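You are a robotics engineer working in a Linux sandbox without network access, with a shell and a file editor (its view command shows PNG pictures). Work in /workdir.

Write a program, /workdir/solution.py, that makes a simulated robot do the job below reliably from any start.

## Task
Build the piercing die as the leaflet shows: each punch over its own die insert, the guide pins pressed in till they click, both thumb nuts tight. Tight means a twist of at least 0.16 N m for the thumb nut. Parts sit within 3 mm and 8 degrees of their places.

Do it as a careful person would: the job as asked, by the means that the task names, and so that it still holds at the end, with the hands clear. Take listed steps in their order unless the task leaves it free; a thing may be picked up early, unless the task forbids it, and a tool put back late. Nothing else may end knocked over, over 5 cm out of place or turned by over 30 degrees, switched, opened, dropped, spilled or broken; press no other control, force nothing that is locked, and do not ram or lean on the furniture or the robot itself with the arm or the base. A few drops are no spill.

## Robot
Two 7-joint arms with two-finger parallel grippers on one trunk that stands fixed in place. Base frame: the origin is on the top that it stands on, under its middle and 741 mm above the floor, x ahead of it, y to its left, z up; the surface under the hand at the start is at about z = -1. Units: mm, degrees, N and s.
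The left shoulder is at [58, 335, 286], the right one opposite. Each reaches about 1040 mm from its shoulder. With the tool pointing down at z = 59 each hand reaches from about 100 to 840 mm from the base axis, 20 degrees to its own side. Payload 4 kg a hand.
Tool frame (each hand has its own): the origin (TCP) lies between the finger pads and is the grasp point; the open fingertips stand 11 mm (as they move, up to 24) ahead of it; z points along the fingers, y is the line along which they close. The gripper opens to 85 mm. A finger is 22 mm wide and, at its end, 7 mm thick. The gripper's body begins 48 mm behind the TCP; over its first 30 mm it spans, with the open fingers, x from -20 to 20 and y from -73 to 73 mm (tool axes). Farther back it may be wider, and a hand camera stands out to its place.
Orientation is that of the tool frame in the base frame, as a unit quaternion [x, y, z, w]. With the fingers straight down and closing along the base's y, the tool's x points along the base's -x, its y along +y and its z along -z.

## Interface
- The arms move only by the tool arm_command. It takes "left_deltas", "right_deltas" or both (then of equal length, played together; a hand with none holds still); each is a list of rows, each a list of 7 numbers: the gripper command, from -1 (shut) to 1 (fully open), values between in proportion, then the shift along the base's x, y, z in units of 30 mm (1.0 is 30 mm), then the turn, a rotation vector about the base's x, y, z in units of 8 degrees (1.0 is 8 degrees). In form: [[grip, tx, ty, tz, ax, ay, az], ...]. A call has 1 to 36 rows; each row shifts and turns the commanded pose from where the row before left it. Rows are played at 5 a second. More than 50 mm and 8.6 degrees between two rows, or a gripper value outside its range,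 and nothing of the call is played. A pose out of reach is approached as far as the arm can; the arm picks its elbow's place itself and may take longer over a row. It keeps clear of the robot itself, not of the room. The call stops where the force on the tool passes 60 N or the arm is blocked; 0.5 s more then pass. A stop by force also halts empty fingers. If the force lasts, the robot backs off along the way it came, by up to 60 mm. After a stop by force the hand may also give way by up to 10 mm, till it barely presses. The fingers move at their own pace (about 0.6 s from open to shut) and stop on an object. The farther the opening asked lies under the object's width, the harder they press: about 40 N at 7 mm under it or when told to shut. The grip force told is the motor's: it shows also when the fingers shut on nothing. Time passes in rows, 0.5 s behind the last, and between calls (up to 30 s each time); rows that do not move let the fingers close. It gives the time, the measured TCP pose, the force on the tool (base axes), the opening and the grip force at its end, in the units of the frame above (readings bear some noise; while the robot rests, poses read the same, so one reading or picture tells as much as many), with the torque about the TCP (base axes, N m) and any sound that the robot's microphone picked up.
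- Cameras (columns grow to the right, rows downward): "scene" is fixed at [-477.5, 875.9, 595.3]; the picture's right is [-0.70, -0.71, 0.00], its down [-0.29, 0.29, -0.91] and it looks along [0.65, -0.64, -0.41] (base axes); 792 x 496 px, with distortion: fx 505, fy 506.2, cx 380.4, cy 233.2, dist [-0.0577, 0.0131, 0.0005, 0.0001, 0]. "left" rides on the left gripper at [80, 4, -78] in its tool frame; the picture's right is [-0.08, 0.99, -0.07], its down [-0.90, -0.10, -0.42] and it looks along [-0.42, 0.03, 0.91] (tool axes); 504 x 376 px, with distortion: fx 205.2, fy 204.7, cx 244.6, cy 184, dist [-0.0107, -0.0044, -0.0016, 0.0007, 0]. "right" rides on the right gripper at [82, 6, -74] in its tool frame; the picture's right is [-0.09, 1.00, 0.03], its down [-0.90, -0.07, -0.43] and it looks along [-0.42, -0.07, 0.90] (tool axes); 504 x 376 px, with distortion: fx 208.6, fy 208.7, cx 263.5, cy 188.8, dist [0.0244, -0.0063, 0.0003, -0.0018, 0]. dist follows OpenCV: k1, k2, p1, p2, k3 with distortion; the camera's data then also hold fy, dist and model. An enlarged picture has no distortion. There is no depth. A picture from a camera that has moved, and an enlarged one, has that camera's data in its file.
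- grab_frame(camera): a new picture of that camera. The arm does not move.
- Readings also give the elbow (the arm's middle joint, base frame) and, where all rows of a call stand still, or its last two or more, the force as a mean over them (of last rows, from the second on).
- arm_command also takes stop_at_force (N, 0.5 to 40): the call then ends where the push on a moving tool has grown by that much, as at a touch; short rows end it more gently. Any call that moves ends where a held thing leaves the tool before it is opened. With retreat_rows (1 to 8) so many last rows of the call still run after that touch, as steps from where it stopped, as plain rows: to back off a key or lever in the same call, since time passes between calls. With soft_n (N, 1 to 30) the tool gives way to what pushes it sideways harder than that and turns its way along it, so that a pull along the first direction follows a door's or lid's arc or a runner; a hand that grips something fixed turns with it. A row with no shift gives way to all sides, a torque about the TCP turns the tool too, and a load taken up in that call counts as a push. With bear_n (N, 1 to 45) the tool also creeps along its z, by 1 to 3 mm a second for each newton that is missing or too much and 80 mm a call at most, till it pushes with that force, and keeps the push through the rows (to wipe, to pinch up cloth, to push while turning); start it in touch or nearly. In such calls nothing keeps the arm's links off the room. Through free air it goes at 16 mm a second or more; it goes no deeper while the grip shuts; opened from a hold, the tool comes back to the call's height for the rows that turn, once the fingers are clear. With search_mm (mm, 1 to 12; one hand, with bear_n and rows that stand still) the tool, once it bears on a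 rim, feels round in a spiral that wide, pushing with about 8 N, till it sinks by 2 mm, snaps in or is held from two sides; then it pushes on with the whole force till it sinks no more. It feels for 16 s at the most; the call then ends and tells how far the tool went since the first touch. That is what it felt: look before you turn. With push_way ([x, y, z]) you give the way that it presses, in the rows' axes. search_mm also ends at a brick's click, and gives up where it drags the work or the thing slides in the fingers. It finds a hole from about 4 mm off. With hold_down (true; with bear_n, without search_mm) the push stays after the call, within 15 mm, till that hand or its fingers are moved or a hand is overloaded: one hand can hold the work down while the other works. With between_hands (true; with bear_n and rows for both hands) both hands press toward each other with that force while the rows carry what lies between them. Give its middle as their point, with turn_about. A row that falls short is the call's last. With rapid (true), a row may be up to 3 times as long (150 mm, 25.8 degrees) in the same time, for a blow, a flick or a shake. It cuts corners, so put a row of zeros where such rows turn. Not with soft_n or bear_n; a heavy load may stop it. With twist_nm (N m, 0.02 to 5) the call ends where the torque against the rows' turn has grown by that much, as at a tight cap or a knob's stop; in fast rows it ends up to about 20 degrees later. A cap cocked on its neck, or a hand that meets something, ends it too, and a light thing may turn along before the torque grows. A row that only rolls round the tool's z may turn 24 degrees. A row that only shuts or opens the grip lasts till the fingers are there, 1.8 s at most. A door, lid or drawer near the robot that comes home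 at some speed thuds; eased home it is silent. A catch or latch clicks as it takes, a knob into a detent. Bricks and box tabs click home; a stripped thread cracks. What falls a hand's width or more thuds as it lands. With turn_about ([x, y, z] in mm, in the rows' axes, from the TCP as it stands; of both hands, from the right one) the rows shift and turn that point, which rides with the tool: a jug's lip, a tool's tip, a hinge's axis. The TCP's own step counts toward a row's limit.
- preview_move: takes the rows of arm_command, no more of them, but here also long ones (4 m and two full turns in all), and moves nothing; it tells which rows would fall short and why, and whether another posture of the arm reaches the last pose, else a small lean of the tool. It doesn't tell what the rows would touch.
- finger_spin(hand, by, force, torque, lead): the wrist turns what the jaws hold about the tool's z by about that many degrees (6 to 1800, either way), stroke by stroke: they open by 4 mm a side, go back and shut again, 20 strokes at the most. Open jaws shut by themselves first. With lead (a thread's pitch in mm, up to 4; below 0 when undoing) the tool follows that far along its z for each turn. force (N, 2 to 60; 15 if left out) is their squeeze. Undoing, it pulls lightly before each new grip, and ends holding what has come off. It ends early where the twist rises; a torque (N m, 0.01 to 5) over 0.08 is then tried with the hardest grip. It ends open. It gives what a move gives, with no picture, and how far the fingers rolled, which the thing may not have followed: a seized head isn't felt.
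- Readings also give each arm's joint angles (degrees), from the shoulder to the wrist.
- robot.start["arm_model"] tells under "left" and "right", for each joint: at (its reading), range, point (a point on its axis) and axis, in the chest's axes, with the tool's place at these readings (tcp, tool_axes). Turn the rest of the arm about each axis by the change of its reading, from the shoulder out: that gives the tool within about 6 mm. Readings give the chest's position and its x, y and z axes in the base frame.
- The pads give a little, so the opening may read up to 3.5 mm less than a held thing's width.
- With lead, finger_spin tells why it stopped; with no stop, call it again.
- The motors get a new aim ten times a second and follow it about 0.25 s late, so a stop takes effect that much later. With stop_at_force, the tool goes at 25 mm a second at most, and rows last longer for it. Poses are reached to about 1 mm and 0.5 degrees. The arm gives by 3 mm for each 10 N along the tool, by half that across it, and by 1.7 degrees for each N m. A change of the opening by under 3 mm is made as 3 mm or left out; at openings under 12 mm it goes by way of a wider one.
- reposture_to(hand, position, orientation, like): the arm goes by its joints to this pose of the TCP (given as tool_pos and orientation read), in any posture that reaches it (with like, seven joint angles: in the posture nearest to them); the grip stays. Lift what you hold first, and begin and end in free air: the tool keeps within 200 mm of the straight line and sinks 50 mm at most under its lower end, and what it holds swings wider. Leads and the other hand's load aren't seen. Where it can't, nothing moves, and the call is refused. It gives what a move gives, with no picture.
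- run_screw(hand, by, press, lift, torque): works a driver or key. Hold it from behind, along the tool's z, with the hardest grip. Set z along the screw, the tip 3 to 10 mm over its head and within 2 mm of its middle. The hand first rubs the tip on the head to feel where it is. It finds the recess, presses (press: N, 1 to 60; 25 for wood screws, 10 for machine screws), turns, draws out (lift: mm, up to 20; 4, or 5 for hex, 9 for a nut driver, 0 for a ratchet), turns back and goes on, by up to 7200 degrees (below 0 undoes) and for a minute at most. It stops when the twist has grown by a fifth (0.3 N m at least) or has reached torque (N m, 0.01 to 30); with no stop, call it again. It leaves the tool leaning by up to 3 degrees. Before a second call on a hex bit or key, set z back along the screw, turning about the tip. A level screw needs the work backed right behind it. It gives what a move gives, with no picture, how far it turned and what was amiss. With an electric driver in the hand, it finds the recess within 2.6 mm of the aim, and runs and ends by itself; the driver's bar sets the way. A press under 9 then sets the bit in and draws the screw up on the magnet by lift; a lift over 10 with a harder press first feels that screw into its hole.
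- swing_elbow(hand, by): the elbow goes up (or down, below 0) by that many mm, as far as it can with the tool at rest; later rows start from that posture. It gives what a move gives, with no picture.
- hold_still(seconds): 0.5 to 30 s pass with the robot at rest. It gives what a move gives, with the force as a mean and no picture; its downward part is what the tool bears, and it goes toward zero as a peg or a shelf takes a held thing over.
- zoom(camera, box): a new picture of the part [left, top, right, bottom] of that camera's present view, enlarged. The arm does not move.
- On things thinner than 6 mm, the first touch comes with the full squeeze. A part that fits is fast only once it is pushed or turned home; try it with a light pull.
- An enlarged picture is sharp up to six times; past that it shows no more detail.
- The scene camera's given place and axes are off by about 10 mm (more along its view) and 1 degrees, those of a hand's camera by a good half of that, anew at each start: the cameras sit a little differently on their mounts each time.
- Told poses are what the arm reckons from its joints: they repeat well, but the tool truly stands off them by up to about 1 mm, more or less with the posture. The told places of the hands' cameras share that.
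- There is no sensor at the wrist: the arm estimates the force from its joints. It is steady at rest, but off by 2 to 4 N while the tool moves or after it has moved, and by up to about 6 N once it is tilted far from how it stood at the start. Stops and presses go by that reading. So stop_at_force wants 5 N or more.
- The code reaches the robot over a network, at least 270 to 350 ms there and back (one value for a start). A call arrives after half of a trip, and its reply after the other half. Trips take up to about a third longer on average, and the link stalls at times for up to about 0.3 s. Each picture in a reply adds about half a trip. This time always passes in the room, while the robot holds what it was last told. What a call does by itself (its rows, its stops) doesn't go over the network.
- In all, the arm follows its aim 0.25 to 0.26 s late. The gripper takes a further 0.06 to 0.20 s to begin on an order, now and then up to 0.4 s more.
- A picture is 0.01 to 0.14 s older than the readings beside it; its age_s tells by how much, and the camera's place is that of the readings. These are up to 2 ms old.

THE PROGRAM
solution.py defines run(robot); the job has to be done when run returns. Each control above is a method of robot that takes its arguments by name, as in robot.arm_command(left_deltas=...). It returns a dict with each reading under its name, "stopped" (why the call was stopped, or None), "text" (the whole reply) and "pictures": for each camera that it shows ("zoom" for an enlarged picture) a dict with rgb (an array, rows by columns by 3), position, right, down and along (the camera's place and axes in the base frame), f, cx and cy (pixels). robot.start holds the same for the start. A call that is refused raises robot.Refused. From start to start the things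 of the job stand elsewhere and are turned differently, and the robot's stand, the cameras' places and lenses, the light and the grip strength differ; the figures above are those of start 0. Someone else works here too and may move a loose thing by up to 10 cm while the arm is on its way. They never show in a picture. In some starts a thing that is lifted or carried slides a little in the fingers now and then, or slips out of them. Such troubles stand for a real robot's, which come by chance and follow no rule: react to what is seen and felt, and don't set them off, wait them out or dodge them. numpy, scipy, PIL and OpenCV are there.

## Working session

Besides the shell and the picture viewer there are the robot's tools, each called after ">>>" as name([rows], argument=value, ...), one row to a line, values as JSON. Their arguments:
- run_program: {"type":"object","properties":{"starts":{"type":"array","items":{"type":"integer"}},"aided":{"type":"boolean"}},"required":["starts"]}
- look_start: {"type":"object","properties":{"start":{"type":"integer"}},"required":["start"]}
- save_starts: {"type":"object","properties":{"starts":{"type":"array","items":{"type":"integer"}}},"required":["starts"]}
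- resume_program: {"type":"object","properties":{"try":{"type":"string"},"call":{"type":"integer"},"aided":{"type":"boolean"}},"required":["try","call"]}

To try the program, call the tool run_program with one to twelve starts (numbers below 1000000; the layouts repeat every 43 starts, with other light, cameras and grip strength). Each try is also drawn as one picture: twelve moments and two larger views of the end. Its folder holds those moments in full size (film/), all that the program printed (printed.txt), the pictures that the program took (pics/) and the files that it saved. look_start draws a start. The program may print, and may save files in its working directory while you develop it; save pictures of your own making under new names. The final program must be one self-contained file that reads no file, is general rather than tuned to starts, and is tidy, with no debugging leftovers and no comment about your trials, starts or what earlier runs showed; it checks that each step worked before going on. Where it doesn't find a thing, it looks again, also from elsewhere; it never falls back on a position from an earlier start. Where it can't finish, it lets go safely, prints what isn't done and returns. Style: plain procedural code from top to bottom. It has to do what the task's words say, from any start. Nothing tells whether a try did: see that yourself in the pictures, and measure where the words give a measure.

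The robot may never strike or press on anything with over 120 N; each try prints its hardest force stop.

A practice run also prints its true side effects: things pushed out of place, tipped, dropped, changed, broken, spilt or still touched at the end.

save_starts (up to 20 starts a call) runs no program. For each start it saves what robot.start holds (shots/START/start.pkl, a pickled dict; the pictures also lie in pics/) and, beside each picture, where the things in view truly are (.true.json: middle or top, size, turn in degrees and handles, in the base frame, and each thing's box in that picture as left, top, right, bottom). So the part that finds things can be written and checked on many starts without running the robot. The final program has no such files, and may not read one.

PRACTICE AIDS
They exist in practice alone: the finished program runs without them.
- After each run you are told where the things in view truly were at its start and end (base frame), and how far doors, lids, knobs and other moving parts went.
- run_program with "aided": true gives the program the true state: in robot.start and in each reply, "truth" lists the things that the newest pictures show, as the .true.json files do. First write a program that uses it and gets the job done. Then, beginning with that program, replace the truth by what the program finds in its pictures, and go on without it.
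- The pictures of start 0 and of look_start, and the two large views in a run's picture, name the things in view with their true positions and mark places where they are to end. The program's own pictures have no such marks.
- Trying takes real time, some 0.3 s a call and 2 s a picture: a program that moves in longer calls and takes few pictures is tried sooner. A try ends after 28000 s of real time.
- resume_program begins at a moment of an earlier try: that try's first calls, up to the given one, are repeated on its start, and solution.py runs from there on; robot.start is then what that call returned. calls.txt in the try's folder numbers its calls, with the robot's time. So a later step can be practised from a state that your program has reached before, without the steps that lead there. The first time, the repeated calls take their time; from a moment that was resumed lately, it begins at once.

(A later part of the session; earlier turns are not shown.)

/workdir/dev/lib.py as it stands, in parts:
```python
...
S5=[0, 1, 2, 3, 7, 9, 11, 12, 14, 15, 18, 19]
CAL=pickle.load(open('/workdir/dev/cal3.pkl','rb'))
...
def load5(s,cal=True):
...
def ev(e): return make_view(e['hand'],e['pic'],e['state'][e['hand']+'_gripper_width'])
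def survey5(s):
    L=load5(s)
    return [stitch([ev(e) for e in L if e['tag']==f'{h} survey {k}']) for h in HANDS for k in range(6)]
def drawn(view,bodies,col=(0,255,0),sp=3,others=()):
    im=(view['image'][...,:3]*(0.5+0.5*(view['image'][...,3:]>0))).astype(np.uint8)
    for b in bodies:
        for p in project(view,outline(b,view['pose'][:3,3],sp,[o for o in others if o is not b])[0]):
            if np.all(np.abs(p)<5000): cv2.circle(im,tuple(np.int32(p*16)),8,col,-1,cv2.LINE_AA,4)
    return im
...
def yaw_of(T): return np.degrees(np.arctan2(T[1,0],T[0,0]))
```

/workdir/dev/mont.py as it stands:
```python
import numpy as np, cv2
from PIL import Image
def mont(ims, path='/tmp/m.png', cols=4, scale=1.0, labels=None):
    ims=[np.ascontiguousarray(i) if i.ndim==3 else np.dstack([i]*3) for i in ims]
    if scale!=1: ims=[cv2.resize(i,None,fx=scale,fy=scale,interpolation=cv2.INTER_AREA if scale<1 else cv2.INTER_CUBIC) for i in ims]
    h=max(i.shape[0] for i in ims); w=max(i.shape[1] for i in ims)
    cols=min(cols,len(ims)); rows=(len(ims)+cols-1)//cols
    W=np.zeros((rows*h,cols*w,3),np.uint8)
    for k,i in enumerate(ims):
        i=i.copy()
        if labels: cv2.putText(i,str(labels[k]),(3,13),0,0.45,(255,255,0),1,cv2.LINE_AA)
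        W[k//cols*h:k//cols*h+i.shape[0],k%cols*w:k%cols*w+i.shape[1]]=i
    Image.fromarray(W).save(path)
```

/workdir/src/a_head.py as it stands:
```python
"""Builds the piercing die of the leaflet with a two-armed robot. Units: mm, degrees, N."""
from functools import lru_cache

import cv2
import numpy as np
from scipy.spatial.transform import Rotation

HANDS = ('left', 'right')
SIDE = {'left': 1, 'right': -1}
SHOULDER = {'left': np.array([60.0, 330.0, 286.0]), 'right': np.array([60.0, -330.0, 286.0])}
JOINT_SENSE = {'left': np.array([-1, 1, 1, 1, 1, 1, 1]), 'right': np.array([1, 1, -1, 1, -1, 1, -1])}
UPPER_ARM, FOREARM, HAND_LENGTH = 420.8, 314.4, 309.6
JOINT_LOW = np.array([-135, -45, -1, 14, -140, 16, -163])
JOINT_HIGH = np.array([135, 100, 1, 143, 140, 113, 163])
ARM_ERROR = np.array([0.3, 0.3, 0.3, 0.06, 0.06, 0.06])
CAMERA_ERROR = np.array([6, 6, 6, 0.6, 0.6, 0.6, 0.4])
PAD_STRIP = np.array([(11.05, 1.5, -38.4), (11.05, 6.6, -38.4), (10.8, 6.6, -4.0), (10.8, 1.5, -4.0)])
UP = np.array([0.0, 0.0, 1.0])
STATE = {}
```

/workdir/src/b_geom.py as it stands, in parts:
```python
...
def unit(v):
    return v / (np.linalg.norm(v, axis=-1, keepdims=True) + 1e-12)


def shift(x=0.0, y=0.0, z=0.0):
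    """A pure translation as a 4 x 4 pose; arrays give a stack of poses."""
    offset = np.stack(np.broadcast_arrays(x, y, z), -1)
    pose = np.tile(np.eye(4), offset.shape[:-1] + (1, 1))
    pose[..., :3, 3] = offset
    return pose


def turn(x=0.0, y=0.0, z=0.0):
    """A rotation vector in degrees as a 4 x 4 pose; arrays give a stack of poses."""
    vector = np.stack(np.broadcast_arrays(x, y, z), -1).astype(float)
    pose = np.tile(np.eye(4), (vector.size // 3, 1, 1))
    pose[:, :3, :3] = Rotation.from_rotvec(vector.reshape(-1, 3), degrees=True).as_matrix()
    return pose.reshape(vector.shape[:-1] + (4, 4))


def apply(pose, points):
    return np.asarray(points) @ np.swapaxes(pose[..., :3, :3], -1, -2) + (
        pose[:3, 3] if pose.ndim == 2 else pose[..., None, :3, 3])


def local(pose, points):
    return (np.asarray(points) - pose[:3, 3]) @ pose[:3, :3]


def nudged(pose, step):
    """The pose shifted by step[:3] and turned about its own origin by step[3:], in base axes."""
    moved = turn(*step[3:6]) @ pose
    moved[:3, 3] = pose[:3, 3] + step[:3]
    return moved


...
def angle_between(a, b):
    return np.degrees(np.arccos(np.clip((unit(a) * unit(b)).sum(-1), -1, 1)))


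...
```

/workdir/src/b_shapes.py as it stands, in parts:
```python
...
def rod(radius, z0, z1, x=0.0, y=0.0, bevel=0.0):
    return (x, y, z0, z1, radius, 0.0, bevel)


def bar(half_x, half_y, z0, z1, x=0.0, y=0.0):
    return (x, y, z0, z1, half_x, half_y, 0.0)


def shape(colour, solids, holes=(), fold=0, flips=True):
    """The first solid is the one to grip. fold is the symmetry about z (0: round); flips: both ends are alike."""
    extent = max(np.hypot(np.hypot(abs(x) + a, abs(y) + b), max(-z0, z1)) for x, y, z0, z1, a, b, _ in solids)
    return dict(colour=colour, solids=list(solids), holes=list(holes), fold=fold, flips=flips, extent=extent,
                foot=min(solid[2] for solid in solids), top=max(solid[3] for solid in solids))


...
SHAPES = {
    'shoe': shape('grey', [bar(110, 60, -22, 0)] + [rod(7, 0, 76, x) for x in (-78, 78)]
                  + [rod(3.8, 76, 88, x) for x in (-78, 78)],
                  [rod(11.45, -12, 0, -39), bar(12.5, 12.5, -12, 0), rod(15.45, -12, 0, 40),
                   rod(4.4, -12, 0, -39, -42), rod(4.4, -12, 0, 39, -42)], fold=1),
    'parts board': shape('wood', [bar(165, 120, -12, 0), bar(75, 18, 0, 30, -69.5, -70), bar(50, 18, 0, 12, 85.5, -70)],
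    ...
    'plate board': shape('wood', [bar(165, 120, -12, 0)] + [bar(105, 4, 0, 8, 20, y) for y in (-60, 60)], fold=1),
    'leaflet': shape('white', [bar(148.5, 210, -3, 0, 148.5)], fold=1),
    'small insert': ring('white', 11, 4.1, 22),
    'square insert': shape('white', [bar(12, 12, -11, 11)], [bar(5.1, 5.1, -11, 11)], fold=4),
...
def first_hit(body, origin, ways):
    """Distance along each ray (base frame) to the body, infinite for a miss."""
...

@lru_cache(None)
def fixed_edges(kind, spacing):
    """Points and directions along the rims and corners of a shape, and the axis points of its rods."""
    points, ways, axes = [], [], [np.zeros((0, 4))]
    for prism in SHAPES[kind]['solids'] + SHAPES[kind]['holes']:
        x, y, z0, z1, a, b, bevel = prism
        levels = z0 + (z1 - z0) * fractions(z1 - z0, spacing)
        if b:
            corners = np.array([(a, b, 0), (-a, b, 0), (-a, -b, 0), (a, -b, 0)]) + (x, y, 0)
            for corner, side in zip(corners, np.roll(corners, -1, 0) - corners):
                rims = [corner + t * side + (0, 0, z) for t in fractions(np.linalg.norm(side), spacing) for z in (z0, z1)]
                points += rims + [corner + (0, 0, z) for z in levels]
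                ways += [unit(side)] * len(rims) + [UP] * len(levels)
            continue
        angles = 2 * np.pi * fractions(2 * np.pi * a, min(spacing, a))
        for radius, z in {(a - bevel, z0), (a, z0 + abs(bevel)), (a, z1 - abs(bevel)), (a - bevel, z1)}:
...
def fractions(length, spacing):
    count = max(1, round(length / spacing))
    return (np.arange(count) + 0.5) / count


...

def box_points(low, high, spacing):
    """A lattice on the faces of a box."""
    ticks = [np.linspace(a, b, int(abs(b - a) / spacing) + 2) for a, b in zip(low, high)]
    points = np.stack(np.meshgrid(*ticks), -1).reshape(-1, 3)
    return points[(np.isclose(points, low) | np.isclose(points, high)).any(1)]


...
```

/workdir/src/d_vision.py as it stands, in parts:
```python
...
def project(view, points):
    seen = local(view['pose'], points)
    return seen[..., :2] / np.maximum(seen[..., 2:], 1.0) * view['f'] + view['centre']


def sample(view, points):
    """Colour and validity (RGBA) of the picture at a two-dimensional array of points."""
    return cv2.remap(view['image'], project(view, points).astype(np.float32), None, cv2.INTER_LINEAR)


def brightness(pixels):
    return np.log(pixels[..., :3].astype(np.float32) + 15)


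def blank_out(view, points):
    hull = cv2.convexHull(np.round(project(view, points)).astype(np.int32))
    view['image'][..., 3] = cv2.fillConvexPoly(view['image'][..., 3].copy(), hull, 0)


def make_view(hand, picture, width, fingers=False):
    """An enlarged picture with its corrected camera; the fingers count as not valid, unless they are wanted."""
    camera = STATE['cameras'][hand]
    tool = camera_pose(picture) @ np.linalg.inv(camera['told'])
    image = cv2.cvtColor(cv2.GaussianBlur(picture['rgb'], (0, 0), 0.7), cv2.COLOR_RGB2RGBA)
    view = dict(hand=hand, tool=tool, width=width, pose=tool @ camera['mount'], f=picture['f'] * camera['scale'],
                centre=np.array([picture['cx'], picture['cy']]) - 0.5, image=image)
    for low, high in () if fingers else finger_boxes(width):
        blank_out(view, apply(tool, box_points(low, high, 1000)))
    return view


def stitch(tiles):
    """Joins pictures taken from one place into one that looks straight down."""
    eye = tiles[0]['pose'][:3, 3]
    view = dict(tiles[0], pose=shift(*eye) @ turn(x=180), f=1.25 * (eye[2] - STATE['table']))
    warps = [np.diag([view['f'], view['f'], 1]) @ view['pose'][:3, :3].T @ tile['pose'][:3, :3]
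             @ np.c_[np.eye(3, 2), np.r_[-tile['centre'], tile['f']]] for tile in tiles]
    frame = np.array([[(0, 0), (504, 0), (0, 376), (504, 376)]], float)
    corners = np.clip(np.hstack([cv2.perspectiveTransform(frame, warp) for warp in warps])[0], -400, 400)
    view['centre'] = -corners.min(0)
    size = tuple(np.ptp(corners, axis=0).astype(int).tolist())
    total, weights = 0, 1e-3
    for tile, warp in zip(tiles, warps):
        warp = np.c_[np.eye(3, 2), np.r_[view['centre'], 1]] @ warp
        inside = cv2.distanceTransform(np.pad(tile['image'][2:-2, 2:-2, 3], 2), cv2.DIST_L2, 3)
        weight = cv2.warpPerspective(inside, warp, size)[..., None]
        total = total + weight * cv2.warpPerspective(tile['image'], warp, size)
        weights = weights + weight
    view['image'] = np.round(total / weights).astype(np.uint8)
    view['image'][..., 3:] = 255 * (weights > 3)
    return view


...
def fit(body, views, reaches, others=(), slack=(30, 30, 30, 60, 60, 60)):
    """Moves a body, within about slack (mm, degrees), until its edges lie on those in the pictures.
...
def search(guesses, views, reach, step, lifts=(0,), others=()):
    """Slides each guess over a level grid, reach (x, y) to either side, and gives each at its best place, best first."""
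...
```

View /tmp/m.png

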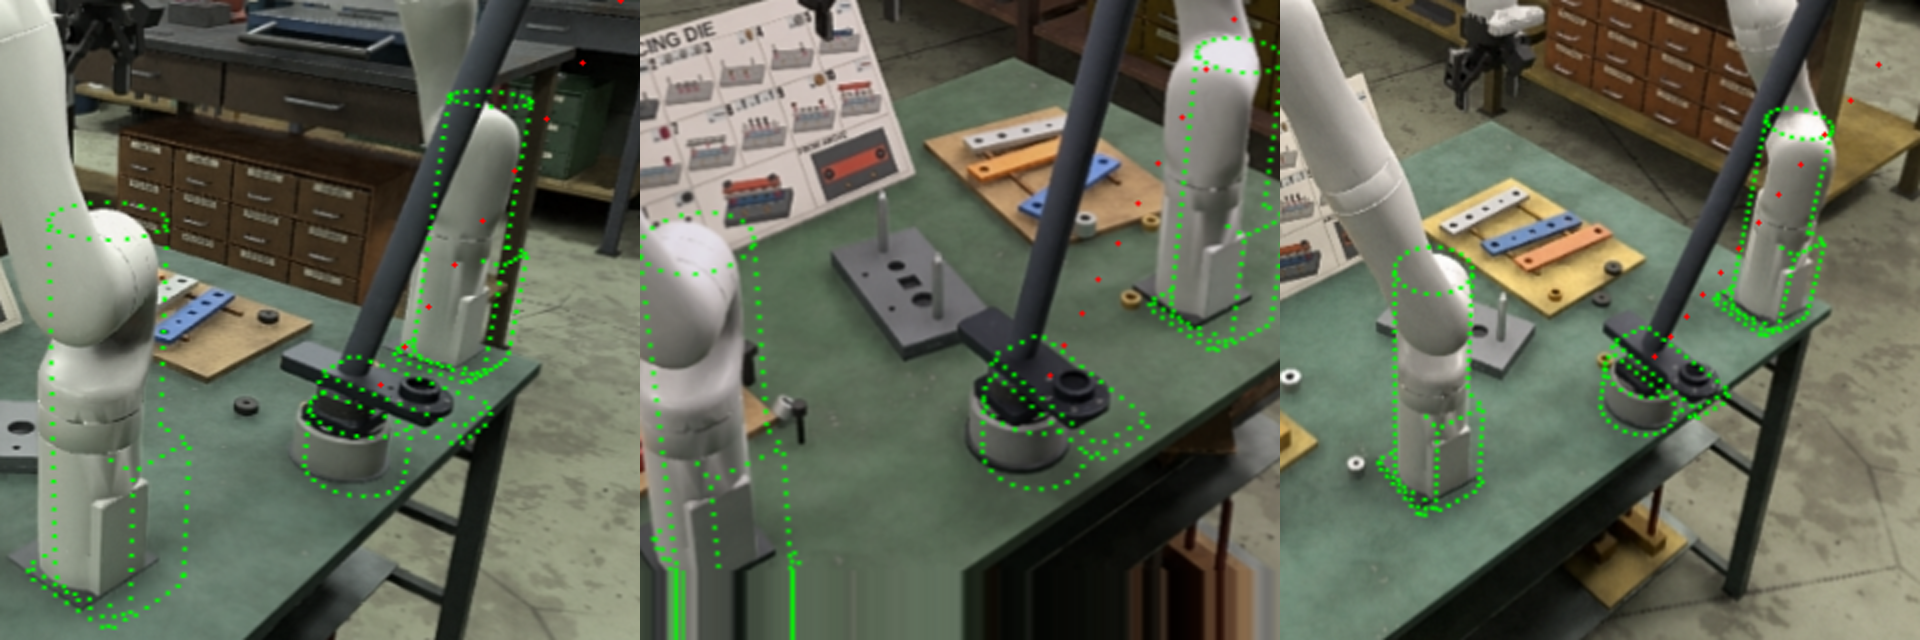

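```bash
cd /workdir/src; python - <<'E'
p='b_shapes.py'; s=open(p).read()
s=s.replace("""    'leaflet': shape('white', [bar(148.5, 210, -3, 0, 148.5)], fold=1),
""","""    'leaflet': shape('white', [bar(148.5, 210, -2, 0, 148.5)], fold=1),
    'leaflet foot': shape('white', [bar(98, 210, 0, 6, 96)], fold=1),
    'arm base': shape('white', [bar(53, 50, -12, 0), rod(48, 0, 340), bar(15, 32, 0, 130, -45)], fold=1),
    'post': shape('black', [rod(56, -12, 60), bar(100, 24, 80, 108, -10), bar(60, 45, 60, 108, -45),
                            bar(60, 18, 108, 900, -42)], fold=1),
"""); open(p,'w').write(s)
p='d_vision.py'; s=open(p).read()
s=s.replace("-400, 400)","-480, 480)")
s=s.replace('''def blank_out(view, points):
    hull = cv2.convexHull(np.round(project(view, points)).astype(np.int32))
    view['image'][..., 3] = cv2.fillConvexPoly(view['image'][..., 3].copy(), hull, 0)
''','''def paint(canvas, view, points, value):
    """Fills the outline that a convex set of points has in the view."""
    points = points[local(view['pose'], points)[:, 2] > 5]
    if len(points):
        cv2.fillConvexPoly(canvas, cv2.convexHull(np.round(project(view, points)).astype(np.int32)), value)
''')
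s=s.replace('''    image = cv2.cvtColor(cv2.GaussianBlur(picture['rgb'], (0, 0), 0.7), cv2.COLOR_RGB2RGBA)
''','').replace(" - 0.5, image=image)\n"," - 0.5)\n    valid = np.full(picture['rgb'].shape[:2], 255, np.uint8)\n").replace('''        blank_out(view, apply(tool, box_points(low, high, 1000)))
    return view''','''        paint(valid, view, apply(tool, box_points(low, high, 1000)), 0)
    return dict(view, image=np.dstack([cv2.GaussianBlur(picture['rgb'], (0, 0), 0.7), valid]))''')
open(p,'w').write(s)
p='b_shapes.py'; s=open(p).read()
a=s.index("@lru_cache(None)\ndef skin"); b=s.index("def box_points")
s=s[:a]+'''@lru_cache(None)
def prism_points(prism):
    x, y, z0, z1, a, b, _ = prism
    if b:
        return box_points((x - a, y - b, z0), (x + a, y + b, z1), max(7, b / 3, (z1 - z0) / 20))
    return np.array([(x + a * np.cos(t), y + a * np.sin(t), z) for t in np.radians(np.arange(0, 360, 15))
                     for z in np.linspace(z0, z1, 3 + int((z1 - z0) / 20))])


def skin(kind):
    """Points all over the outside of a shape."""
    return np.vstack([prism_points(solid) for solid in SHAPES[kind]['solids']])


'''+s[b:]; open(p,'w').write(s)
p='a_head.py'; s=open(p).read()
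s=s.replace("UP = np","""MAP_CORNER, MAP_SIZE = np.array([-200, -1050]), (1100, 2100)
HUES = {'white': (0.02, -0.03), 'red': (0.85, -0.1), 'brass': (0.2, -0.6), 'blue': (-0.24, 0.28),
        'orange': (0.48, -0.48), 'table': (-0.14, -0.14)}
UP = np"""); open(p,'w').write(s)
E
cat > f_world.py <<'E'


# ---------------------------------------------------------------- the table as a map of heights

@lru_cache(64)
def relief(kind, pose_bytes):
    """The cells that a body covers in the map, and its height over each."""
    body = dict(kind=kind, pose=np.frombuffer(pose_bytes).reshape(4, 4))
    cells = apply(body['pose'], skin(kind))[:, :2] - MAP_CORNER
    low, high = np.clip([cells.min(0) - 1, cells.max(0) + 2], 0, MAP_SIZE).astype(int)
    window = np.s_[low[0]:high[0], low[1]:high[1]]
    above = np.insert(np.moveaxis(np.mgrid[window], 0, -1) + MAP_CORNER, 2, 1000, -1)
    return window, np.maximum(1000 - first_hit(body, above, -UP), -100).astype(np.float32)


def height_map(bodies):
    heights = np.full(MAP_SIZE, STATE['table'], np.float32)
    for body in bodies:
        window, tops = relief(body['kind'], body['pose'].tobytes())
        heights[window] = np.maximum(heights[window], tops)
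    return heights


def height_at(heights, points):
    cells = np.clip((points[..., :2] - MAP_CORNER + 0.5).astype(int), 0, np.array(MAP_SIZE) - 1)
    return heights[cells[..., 0], cells[..., 1]]


def gap_under(body, heights):
    points = apply(body['pose'], skin(body['kind']))
    return (points[:, 2] - height_at(heights, points)).min()


def place_of(body):
    return body['pose'][:3, 3]


def near(bodies, point, distance):
    return [body for body in bodies
            if np.linalg.norm(place_of(body)[:2] - point[:2]) < distance + SHAPES[body['kind']]['extent']]
E
cat > g_detect.py <<'E'


# ---------------------------------------------------------------- finding loose parts

def hue(shades):
    return shades[..., ::2] - shades[..., 1:2]


def disc(radius):
    return cv2.getStructuringElement(cv2.MORPH_ELLIPSE, (2 * round(radius) + 1,) * 2)


def foreground(view, bodies):
    """A coarse copy of a downward view whose image holds, per pixel, the colour of what no known body explains.

    0 is unknown, 1 is background, and from 2 on the colours follow in the order of COLOURS.
    """
    image = cv2.resize(view['image'], None, fx=0.5, fy=0.5, interpolation=cv2.INTER_AREA)
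    view = dict(view, f=view['f'] / 2, centre=view['centre'] / 2 - 0.25)
    shades = brightness(image) - STATE['cameras'][view['hand']]['grey']
    hues, light = hue(shades), shades[..., 1]
    material, hidden = np.zeros(light.shape, np.uint8), (image[..., 3] < 255).astype(np.uint8)
    for body in bodies:
        for k, solid in enumerate(SHAPES[body['kind']]['solids']):
            value = {'grey': 1, 'wood': 3 if k else 2}.get(SHAPES[body['kind']]['colour'])
            paint(material if value else hidden, view, apply(body['pose'], prism_points(solid)), value or 1)
    shown = cv2.dilate(hidden, disc(1)) == 0
    plain = np.zeros(light.shape, bool)
    for value in np.unique(material[shown]):
        usual = np.median(hues[shown & (material == value)], 0)
        strength = np.clip(hues @ usual / (usual @ usual + 1e-6), 0.6, 1.1)[..., None]
        around = cv2.dilate((material == value).astype(np.uint8), disc(2)) > 0
        plain |= around & (np.linalg.norm(hues - strength * usual, axis=2) < 0.06)
    weight = (plain & shown).astype(np.float32)
    light = light - cv2.blur(light * weight, (41, 41)) / (cv2.blur(weight, (41, 41)) + 1e-6)
    plain &= (material != 1) | (np.abs(light) < 0.25)
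    labels = 3 + np.linalg.norm(hues[..., None, :] - np.float32(list(HUES.values())), axis=3).argmin(2)
    labels[(labels == 3) & (light < -0.2)] = 2
    odd = (~plain & (labels < 2 + len(COLOURS))).astype(np.uint8)
    odd = cv2.morphologyEx(odd, cv2.MORPH_OPEN, disc(1)) > 0
    return dict(view, image=(np.where(odd, labels, 1) * shown).astype(np.uint8))


def labels_at(mask, points):
    return cv2.remap(mask['image'], project(mask, points).astype(np.float32), None, cv2.INTER_NEAREST)


def colour_votes(masks, grid, wanted):
    """For each point of a grid, how far the views agree that it shows one of the wanted colours."""
    codes = [COLOURS.index(colour) + 2 for colour in wanted]
    labels = np.array([labels_at(mask, grid) for mask in masks])
    own = np.isin(labels, codes).sum(0)
    return (own / (own + 1.5 * (labels == 1).sum(0) + 0.3 * (labels > 1).sum(0) + 0.3)).astype(np.float32)


def resting(kind, point, tilts):
    """The body in all its distinct turns at the given tilts, with its lowest point at the height of point."""
    form = SHAPES[kind]
    step = 240 / form['extent']
    rolls = 360 / form['fold'] * fractions(360 / form['fold'], 240 / form['solids'][0][4]) if form['fold'] else [0]
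    poses = []
    for tilt in tilts:
        if tilt % 180 == 0 and (tilt == 0 or not form['flips']):
            poses += list(turn(z=rolls) @ turn(y=tilt))
        elif 'plate' not in kind and (tilt <= 90 or not form['flips']):
            span = 180 if tilt == 90 and form['flips'] else 360
            poses += list(turn(z=span * fractions(span, step if tilt == 90 else 1.6 * step)) @ turn(y=tilt))
    return [dict(kind=kind, pose=shift(*point - apply(pose, skin(kind))[:, 2].min() * UP) @ pose) for pose in poses]


def levelled(body):
    """A body that all but stands or lies is taken to do so exactly."""
    axis = body['pose'][:3, 2]
    tilt = angle_between(axis, UP)
    off = tilt - 90 * round(tilt / 90)
    if abs(off) > 90 / SHAPES[body['kind']]['extent']:
        return None
    return dict(body, pose=nudged(body['pose'], np.r_[0, 0, 0, off * unit(np.cross(axis, UP))]))


def refine(body, views, others, reaches=(3, 2, 1.5, 1)):
    """Fits a loose part to the views, level if the pictures allow."""
    free = fit(body, views, reaches, others, slack=(5, 5, 2, 6, 6, 10))
    level = levelled(free)
    if level:
        level = fit(level, views, reaches[-2:], others, slack=(5, 5, 2, 0.01, 0.01, 10))
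    return level if level and level['match'] > free['match'] - 0.04 else free


def merit(body, masks, floor):
    """How well edges, colour and support speak for a fitted part: about 0.6 or more for a true one."""
    points = apply(body['pose'], skin(body['kind']) * (0.8, 0.8, 0.95))[None]
    labels = np.hstack([labels_at(mask, points) for mask in masks])
    own = (labels == COLOURS.index(SHAPES[body['kind']]['colour']) + 2).sum() / ((labels > 0).sum() + 1)
    filled = (labels > 1).sum() / ((labels > 0).sum() + 1)
    hovering = max(0, abs(gap_under(body, floor)) - 2.5)
    return (body['match'] * min(1, body['length'] / 120) - max(0, 0.3 - own) - 0.5 * max(0, 0.7 - filled)
            - min(0.3, 0.03 * hovering))


def identify(kinds, point, views, masks, bodies, floor):
    """The part of one of the kinds that best explains the pictures around a point."""
    others = near(bodies, point, 40)
    shown = [k for k, view in enumerate(views) if sample(view, point[None, None])[0, 0, 3]]
    shown = sorted(shown, key=lambda k: np.linalg.norm(views[k]['pose'][:3, 3] - point))[:4]
    views, masks = [views[k] for k in shown], [masks[k] for k in shown]
    around = height_at(floor, point + box_points((-24, -24, 0), (24, 24, 0), 6)) - STATE['table']
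    lifts = np.unique(np.round(around[around < 110] / 4)) * 4
    best = dict(merit=0)
    for tilts in ((0, 90, 180), (22, 45, 68, 112, 135, 158)):
        for kind in kinds:
            guesses = resting(kind, np.r_[point[:2], STATE['table']], tilts)
            reach, step = (100, 5) if 'plate' in kind else (SHAPES[kind]['extent'] + 6, 2.4)
            for guess in search(guesses, views[:3], (reach, reach), step, lifts)[:2] if guesses and views else ():
                body = refine(guess, views, others, (1.3 * step, step, 1.5, 1))
                best = max(best, dict(body, merit=merit(body, masks, floor)), key=lambda found: found['merit'])
        if best['merit'] > 0.66:
            break
    return best


def find_parts(views, bodies, wanted, low, high):
    """Looks for the wanted kinds (a list with repeats) between two corners of the table, besides the known bodies."""
    masks = [foreground(view, bodies) for view in views]
    floor = cv2.erode(height_map(bodies), disc(2))
    grid = np.insert(np.moveaxis(np.mgrid[low[0]:high[0]:3, low[1]:high[1]:3], 0, -1), 2, 0, -1).astype(float)
    grid[..., 2] = np.minimum(height_at(floor, grid), 110)
    found, wanted = [], list(wanted)
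    for colour in ('blue', 'orange', 'red', 'white', 'black', 'brass'):
        tried, misses, votes = np.zeros(grid.shape[:2], bool), 0, None
        while misses < 5 and (kinds := sorted({kind for kind in wanted if SHAPES[kind]['colour'] == colour})):
            lifts = (8, 20, 48) if colour == 'black' else (8, 20)
            if votes is None:
                votes = np.array([cv2.GaussianBlur(colour_votes(masks, grid + lift * UP, [colour]), (0, 0), 2)
                                  for lift in lifts])
                tried |= cv2.dilate(cv2.erode(votes[0], disc(9)), disc(12)) > 0.3
            k, i, j = np.unravel_index((votes * ~tried).argmax(), votes.shape)
            if votes[k, i, j] < 0.1 or tried[i, j]:
                break
            point = grid[i, j] + lifts[k] * UP
            tried |= np.linalg.norm(grid[..., :2] - point[:2], axis=2) < 14
            if colour_votes(masks, point + box_points((-6, -6, 0), (6, 6, 0), 3)[None], [colour]).mean() < 0.05:
                continue
            body = identify(kinds, point, views, masks, bodies + found, floor)
            TRACE.append((colour, point, votes[k, i, j], body))
            if body['merit'] < 0.42:
                misses += 1
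                continue
            found.append(body)
            wanted.remove(body['kind'])
            for mask in masks:
                for solid in SHAPES[body['kind']]['solids']:
                    paint(mask['image'], mask, apply(body['pose'], prism_points(solid) * 1.05), 0)
    return found
E
sed -i "s/^UP = np/COLOURS = ('black', 'white', 'red', 'brass', 'blue', 'orange')\nTRACE = []\nUP = np/" a_head.py
cat > /workdir/dev/t7.py <<'E'
from lib import *
FIX=pickle.load(open('fix5.pkl','rb'))
NM={'small round die insert':'small insert','square die insert':'square insert','large round die insert':'large insert','pillar spacer':'spacer','urethane spring':'spring','pillar collar':'collar','thumb nut':'thumb nut','small round piercing punch':'small punch','square piercing punch':'square punch','large round piercing punch':'large punch','stripper plate':'stripper plate','punch holder plate':'holder plate','backing plate':'backing plate','guide pin':'guide pin'}
ALLK=list(NM.values())+['spacer','spring','collar','thumb nut','guide pin']
def prep(s):
    V=survey5(s); L=load5(s); B=[fit(b,V,(2,1.5),slack=(30,30,5,.1,.1,20)) for b in FIX[s]]
    lf=B[3]['pose']; B.append(dict(kind='leaflet foot',pose=shift(*lf[:2,3],STATE['table'])@turn(z=yaw_of(lf))))
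    B+=[dict(kind='arm base',pose=shift(60,y,0)) for y in (330,-330)]+[dict(kind='post',pose=shift())]
    g=np.array([[(x,y,0) for x in range(-100,101,20) for y in (-50,-28,28,50)]])
    for h in HANDS:
        px=np.vstack([sample(ev([e for e in L if e['tag']==f'{h} cal {k}'][0]),apply(B[0]['pose'],g))[0] for k in range(3)]); STATE['cameras'][h]['grey']=np.median(brightness(px[px[:,3]==255]),0)
    return V,B
if __name__=='__main__':
  for s in [int(a) for a in sys.argv[1:]] or S5:
    V,B=prep(s); TRACE.clear(); t=time.time(); y=B[0]['pose'][1,3]
    F=find_parts(V,B,ALLK,(0,y-720),(680,y+620)); print('==',s,len(F),'found',round(time.time()-t),'s')
    tr=[t for t in CAL[s,'truth'] if t['name'] in NM]; ok=[]
    for c,p,v,b in TRACE:
        if 'pose' not in b: print('   none',c,p,round(v,2)); continue
        t=min(tr,key=lambda t:np.linalg.norm(t['centre']-place_of(b))); e=np.linalg.norm(t['centre']-place_of(b)); tilt=angle_between(b['pose'][:3,2],UP)
        if e<2.5 and NM[t['name']]==b['kind'] and abs(tilt-t['tilt'])<5 and b['merit']>.55: ok.append(round(b['merit']*100)); continue
        print('  ',b['kind'],place_of(b).round(),'vote %.2f merit %.2f match %.2f len %d tilt %d'%(v,b['merit'],b['match'],b['length'],tilt),'|',(t['name'],round(e),t['tilt']) if e<40 else '-')
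    print('   ok',ok); pickle.dump((B,F,STATE['table']),open(f'world{s}.pkl','wb'))
E
cd ../dev; (python t7.py 0 1 2 > /tmp/a.txt 2>&1 &  python t7.py 3 7 9 > /tmp/b.txt 2>&1; wait); cat /tmp/a.txt /tmp/b.txt
```

```text
== 0 17 found 8 s
   holder plate [ 394. -128.   24.] vote 0.74 merit 0.55 match 0.55 len 3938 tilt 0 | ('punch holder plate', 1, 0)
   large insert [514. 880.  18.] vote 0.62 merit 0.70 match 0.70 len 231 tilt 49 | -
   square insert [544. 882.  15.] vote 0.62 merit 0.54 match 0.54 len 295 tilt 40 | -
   small insert [337. 834.  11.] vote 0.62 merit 0.40 match 0.42 len 348 tilt 89 | -
   small insert [488. 887.  10.] vote 0.62 merit 0.37 match 0.39 len 114 tilt 89 | -
   spacer [583. 868.  13.] vote 0.62 merit 0.38 match 0.38 len 192 tilt 68 | -
   small insert [488. 868.   8.] vote 0.61 merit 0.54 match 0.54 len 166 tilt 89 | -
   spacer [338. 830.  11.] vote 0.60 merit 0.42 match 0.53 len 382 tilt 57 | -
   spacer [579. 878.  13.] vote 0.60 merit 0.31 match 0.31 len 153 tilt 46 | -
   spacer [578. 875.  13.] vote 0.57 merit 0.28 match 0.28 len 177 tilt 63 | -
   thumb nut [469. 846.  13.] vote 0.64 merit 0.35 match 0.35 len 355 tilt 90 | -
   thumb nut [597. 860.  13.] vote 0.62 merit 0.52 match 0.52 len 219 tilt 70 | -
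   square punch [601. 872.   7.] vote 0.62 merit 0.41 match 0.41 len 138 tilt 89 | -
   large punch [608. 850.  28.] vote 0.62 merit 0.44 match 0.44 len 184 tilt 158 | -
   square punch [597. 870.   8.] vote 0.62 merit 0.36 match 0.37 len 160 tilt 94 | -
   small punch [597. 846.  27.] vote 0.62 merit 0.45 match 0.45 len 159 tilt 156 | -
   square punch [525. 879.   8.] vote 0.61 merit 0.13 match 0.43 len 145 tilt 90 | -
   square punch [620. 855.   7.] vote 0.61 merit 0.33 match 0.33 len 163 tilt 90 | -
   guide pin [427. 622.  18.] vote 0.54 merit 0.43 match 0.43 len 553 tilt 89 | -
   guide pin [461. 504.  17.] vote 0.52 merit 0.35 match 0.35 len 348 tilt 90 | ('guide pin', 1, 90)
   guide pin [461. 504.  17.] vote 0.24 merit 0.37 match 0.37 len 271 tilt 90 | ('guide pin', 1, 90)
   guide pin [461. 504.  18.] vote 0.18 merit 0.43 match 0.43 len 361 tilt 90 | ('guide pin', 1, 90)
   ok [66, 73, 69, 72, 64, 60, 60]
== 1 17 found 14 s
   stripper plate [ 451. -444.   16.] vote 0.71 merit 0.49 match 0.51 len 2537 tilt 1 | ('stripper plate', 2, 0)
   backing plate [ 361. -431.   13.] vote 0.73 merit 0.36 match 0.53 len 3009 tilt 4 | ('backing plate', 5, 0)
   square insert [262. 265.  18.] vote 0.55 merit 0.49 match 0.49 len 1108 tilt 0 | ('square die insert', 2, 0)
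   small insert [174. 269.   4.] vote 0.49 merit 0.48 match 0.48 len 577 tilt 0 | ('small round die insert', 2, 0)
   large punch [312. 192.  33.] vote 0.59 merit 0.29 match 0.29 len 646 tilt 0 | ('square piercing punch', 0, 0)
   thumb nut [ 187. -431.    2.] vote 0.53 merit 0.66 match 0.66 len 729 tilt 0 | -
   square punch [ 282. -121.   26.] vote 0.52 merit 0.01 match 0.20 len 1131 tilt 89 | -
   thumb nut [ 212. -501.    2.] vote 0.47 merit 0.66 match 0.67 len 732 tilt 0 | -
   small punch [ 294. -125.   30.] vote 0.47 merit 0.11 match 0.19 len 759 tilt 134 | -
   none black [270.   -55.    25.17] 0.46
   none black [264.   -94.    13.03] 0.36
   guide pin [461. 314.  12.] vote 0.54 merit 0.47 match 0.47 len 399 tilt 90 | -
   guide pin [392. 177.  13.] vote 0.52 merit 0.40 match 0.40 len 556 tilt 89 | -
   guide pin [ 548. -497.   14.] vote 0.31 merit 0.21 match 0.40 len 205 tilt 90 | -
   guide pin [393. 177.  14.] vote 0.29 merit 0.38 match 0.38 len 556 tilt 89 | -
   guide pin [392. 177.  13.] vote 0.16 merit 0.40 match 0.40 len 556 tilt 89 | -
   guide pin [393. 177.  14.] vote 0.13 merit 0.38 match 0.38 len 556 tilt 89 | -
   ok [74, 69, 76, 61, 57, 59, 67, 60, 61, 67, 65]
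== 2 16 found 9 s
   stripper plate [ 477. -137.   15.] vote 0.71 merit 0.52 match 0.55 len 2495 tilt 5 | ('stripper plate', 3, 0)
   spacer [ 314. -423.    9.] vote 0.46 merit 0.12 match 0.32 len 684 tilt 68 | -
   spacer [ 617. -412.    6.] vote 0.46 merit 0.33 match 0.37 len 297 tilt 98 | -
   spacer [ 277. -422.    8.] vote 0.45 merit 0.09 match 0.29 len 678 tilt 68 | -
   spacer [ 314. -423.   10.] vote 0.45 merit 0.13 match 0.33 len 684 tilt 68 | -
   none white [ 240.   -428.68    2.  ] 0.45
   thumb nut [392. 425.  13.] vote 0.57 merit 0.72 match 0.72 len 741 tilt 0 | -
   thumb nut [356. 203.   9.] vote 0.56 merit 0.01 match 0.31 len 430 tilt 179 | -
   small punch [355. 189.  26.] vote 0.50 merit 0.06 match 0.13 len 771 tilt 134 | -
   thumb nut [586. 794.  11.] vote 0.50 merit 0.57 match 0.69 len 256 tilt 61 | -
   small punch [573. 797.   8.] vote 0.49 merit 0.37 match 0.37 len 123 tilt 69 | -
   small punch [591. 797.   2.] vote 0.49 merit 0.38 match 0.45 len 136 tilt 90 | -
   small punch [586. 798.  16.] vote 0.49 merit 0.29 match 0.29 len 127 tilt 43 | -
   guide pin [355. 607.  13.] vote 0.56 merit 0.59 match 0.59 len 550 tilt 90 | -
   guide pin [470. 425.  12.] vote 0.51 merit 0.56 match 0.56 len 426 tilt 90 | -
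   ok [76, 77, 71, 74, 61, 58, 61, 72, 60, 63, 63]
== 3 16 found 13 s
   none orange [255.   563.41  13.  ] 0.73
   large insert [ 146. -429.   10.] vote 0.61 merit 0.33 match 0.33 len 852 tilt 23 | -
   square insert [258. 326.  16.] vote 0.53 merit 0.41 match 0.43 len 1024 tilt 89 | ('square die insert', 1, 0)
   large insert [ 144. -427.   10.] vote 0.48 merit 0.33 match 0.33 len 841 tilt 21 | -
   large insert [317. 295.  22.] vote 0.44 merit 0.22 match 0.35 len 931 tilt 19 | -
   spacer [255. 331.  18.] vote 0.44 merit 0.36 match 0.36 len 766 tilt 95 | ('square die insert', 5, 0)
   large punch [681. 453.  19.] vote 0.61 merit 0.41 match 0.41 len 141 tilt 23 | -
   thumb nut [315. 293.  12.] vote 0.59 merit 0.74 match 0.74 len 703 tilt 0 | -
   small punch [306. -56.  29.] vote 0.55 merit 0.05 match 0.24 len 612 tilt 158 | -
   thumb nut [266. -59.  16.] vote 0.55 merit 0.07 match 0.20 len 730 tilt 90 | -
   thumb nut [229. -48.   8.] vote 0.46 merit 0.33 match 0.54 len 543 tilt 3 | -
   thumb nut [683. 453.   8.] vote 0.43 merit 0.29 match 0.44 len 234 tilt 65 | -
   guide pin [295. 389.  13.] vote 0.57 merit 0.51 match 0.51 len 531 tilt 90 | ('guide pin', 1, 90)
   guide pin [344. 438.  13.] vote 0.56 merit 0.35 match 0.35 len 550 tilt 89 | -
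   guide pin [344. 438.  13.] vote 0.27 merit 0.36 match 0.36 len 552 tilt 89 | -
   guide pin [344. 438.  13.] vote 0.25 merit 0.36 match 0.36 len 550 tilt 90 | -
   guide pin [343. 438.  12.] vote 0.23 merit 0.54 match 0.54 len 514 tilt 90 | -
   ok [62, 78, 69, 81, 78, 73, 66, 67, 68, 58, 64, 74, 74]
== 7 17 found 9 s
   stripper plate [ 393. -106.   19.] vote 0.74 merit 0.54 match 0.54 len 3897 tilt 2 | ('stripper plate', 1, 0)
   small insert [499. -81.  17.] vote 0.73 merit 0.31 match 0.31 len 696 tilt 90 | ('punch holder plate', 10, 0)
   spacer [ 689. -373.    9.] vote 0.45 merit 0.10 match 0.28 len 553 tilt 89 | -
   spacer [ 668. -382.    9.] vote 0.45 merit 0.20 match 0.29 len 585 tilt 66 | -
   spacer [ 668. -382.    9.] vote 0.44 merit 0.21 match 0.30 len 585 tilt 66 | -
   none white [ 258.   -430.53   16.  ] 0.43
   thumb nut [ 243. -160.   15.] vote 0.62 merit 0.70 match 0.70 len 729 tilt 0 | -
   none black [306.   160.47  13.91] 0.57
   thumb nut [274. 142.  21.] vote 0.53 merit 0.09 match 0.14 len 802 tilt 89 | -
   thumb nut [236. 124.  11.] vote 0.45 merit 0.41 match 0.57 len 556 tilt 4 | -
   thumb nut [202. -99.   3.] vote 0.45 merit 0.68 match 0.68 len 732 tilt 0 | -
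   guide pin [243. 658.  15.] vote 0.56 merit 0.44 match 0.44 len 597 tilt 89 | -
   guide pin [449. 604.  14.] vote 0.52 merit 0.44 match 0.44 len 261 tilt 85 | -
   collar [90. -7.  2.] vote 0.47 merit 0.39 match 0.69 len 753 tilt 0 | ('pillar collar', 1, 0)
   collar [ 97. 772.   9.] vote 0.40 merit 0.46 match 0.46 len 174 tilt 71 | -
   ok [77, 75, 85, 77, 66, 75, 71, 70, 66, 69, 71]
== 9 19 found 10 s
   spacer [577. 674.   5.] vote 0.49 merit 0.28 match 0.28 len 190 tilt 71 | -
   spacer [492. 662.   6.] vote 0.38 merit 0.15 match 0.25 len 396 tilt 68 | -
   spacer [580. 609.   5.] vote 0.34 merit 0.05 match 0.31 len 382 tilt 67 | -
   spacer [502. 636.   4.] vote 0.33 merit 0.25 match 0.34 len 382 tilt 89 | -
   spacer [579. 632.   3.] vote 0.32 merit 0.45 match 0.45 len 382 tilt 90 | -
   small punch [353.  62.  10.] vote 0.58 merit 0.09 match 0.24 len 640 tilt 89 | -
   small punch [506. 689.  -2.] vote 0.58 merit 0.26 match 0.26 len 195 tilt 82 | -
   none black [540.   658.01  39.  ] 0.52
   small punch [344.  58.  29.] vote 0.49 merit 0.20 match 0.20 len 747 tilt 157 | -
   guide pin [617. 632.  -2.] vote 0.52 merit 0.30 match 0.38 len 267 tilt 90 | -
   guide pin [583. 605.  -2.] vote 0.48 merit 0.23 match 0.33 len 295 tilt 90 | -
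   guide pin [548. 332.  10.] vote 0.48 merit 0.58 match 0.58 len 381 tilt 90 | -
   ok [73, 58, 78, 82, 56, 72, 65, 69, 66, 66, 68, 75, 65, 67, 67, 66, 60]
```

```bash
cd /workdir/dev; cat > t8.py <<'E'
from t7 import *
ims=[];lab=[]; big=[]
PAL=np.array([(0,0,60),(0,70,0),(150,0,150),(255,255,255),(255,0,0),(255,255,0),(60,60,255),(255,128,0)],np.uint8)
for s in (1,3):
    V,B=prep(s); _,F,_=pickle.load(open(f'world{s}.pkl','rb'))
    for b in F:
        if b['kind'] in('guide pin','square insert','small insert','thumb nut','square punch'):
            v=min([v for v in V if sample(v,place_of(b)[None,None])[0,0,3]],key=lambda v:abs(np.linalg.norm(v['pose'][:2,3]-place_of(b)[:2])-150))
            u=project(v,place_of(b)); k=5; M=np.array([[k,0,160-k*u[0]],[0,k,160-k*u[1]]])
            w=dict(v,f=v['f']*k,centre=(v['centre']-u)*k+160,image=cv2.warpAffine(v['image'],M,(320,320),flags=cv2.INTER_CUBIC))
            ims.append(drawn(w,[b],sp=1.5)); lab.append('%s %.2f'%(b['kind'],b['match']))
    for k in ((1,4,8) if s==3 else (2,7,9)): big.append(PAL[foreground(V[k],B)['image']][:,:320]); 
mont(ims[:12],cols=6,labels=lab[:12]); a=cv2.imread('/tmp/m.png'); mont(big,cols=6); b=cv2.imread('/tmp/m.png'); cv2.imwrite('/tmp/m.png',np.vstack([a,b]))
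E
python t8.py
```

```text
(no output)
```

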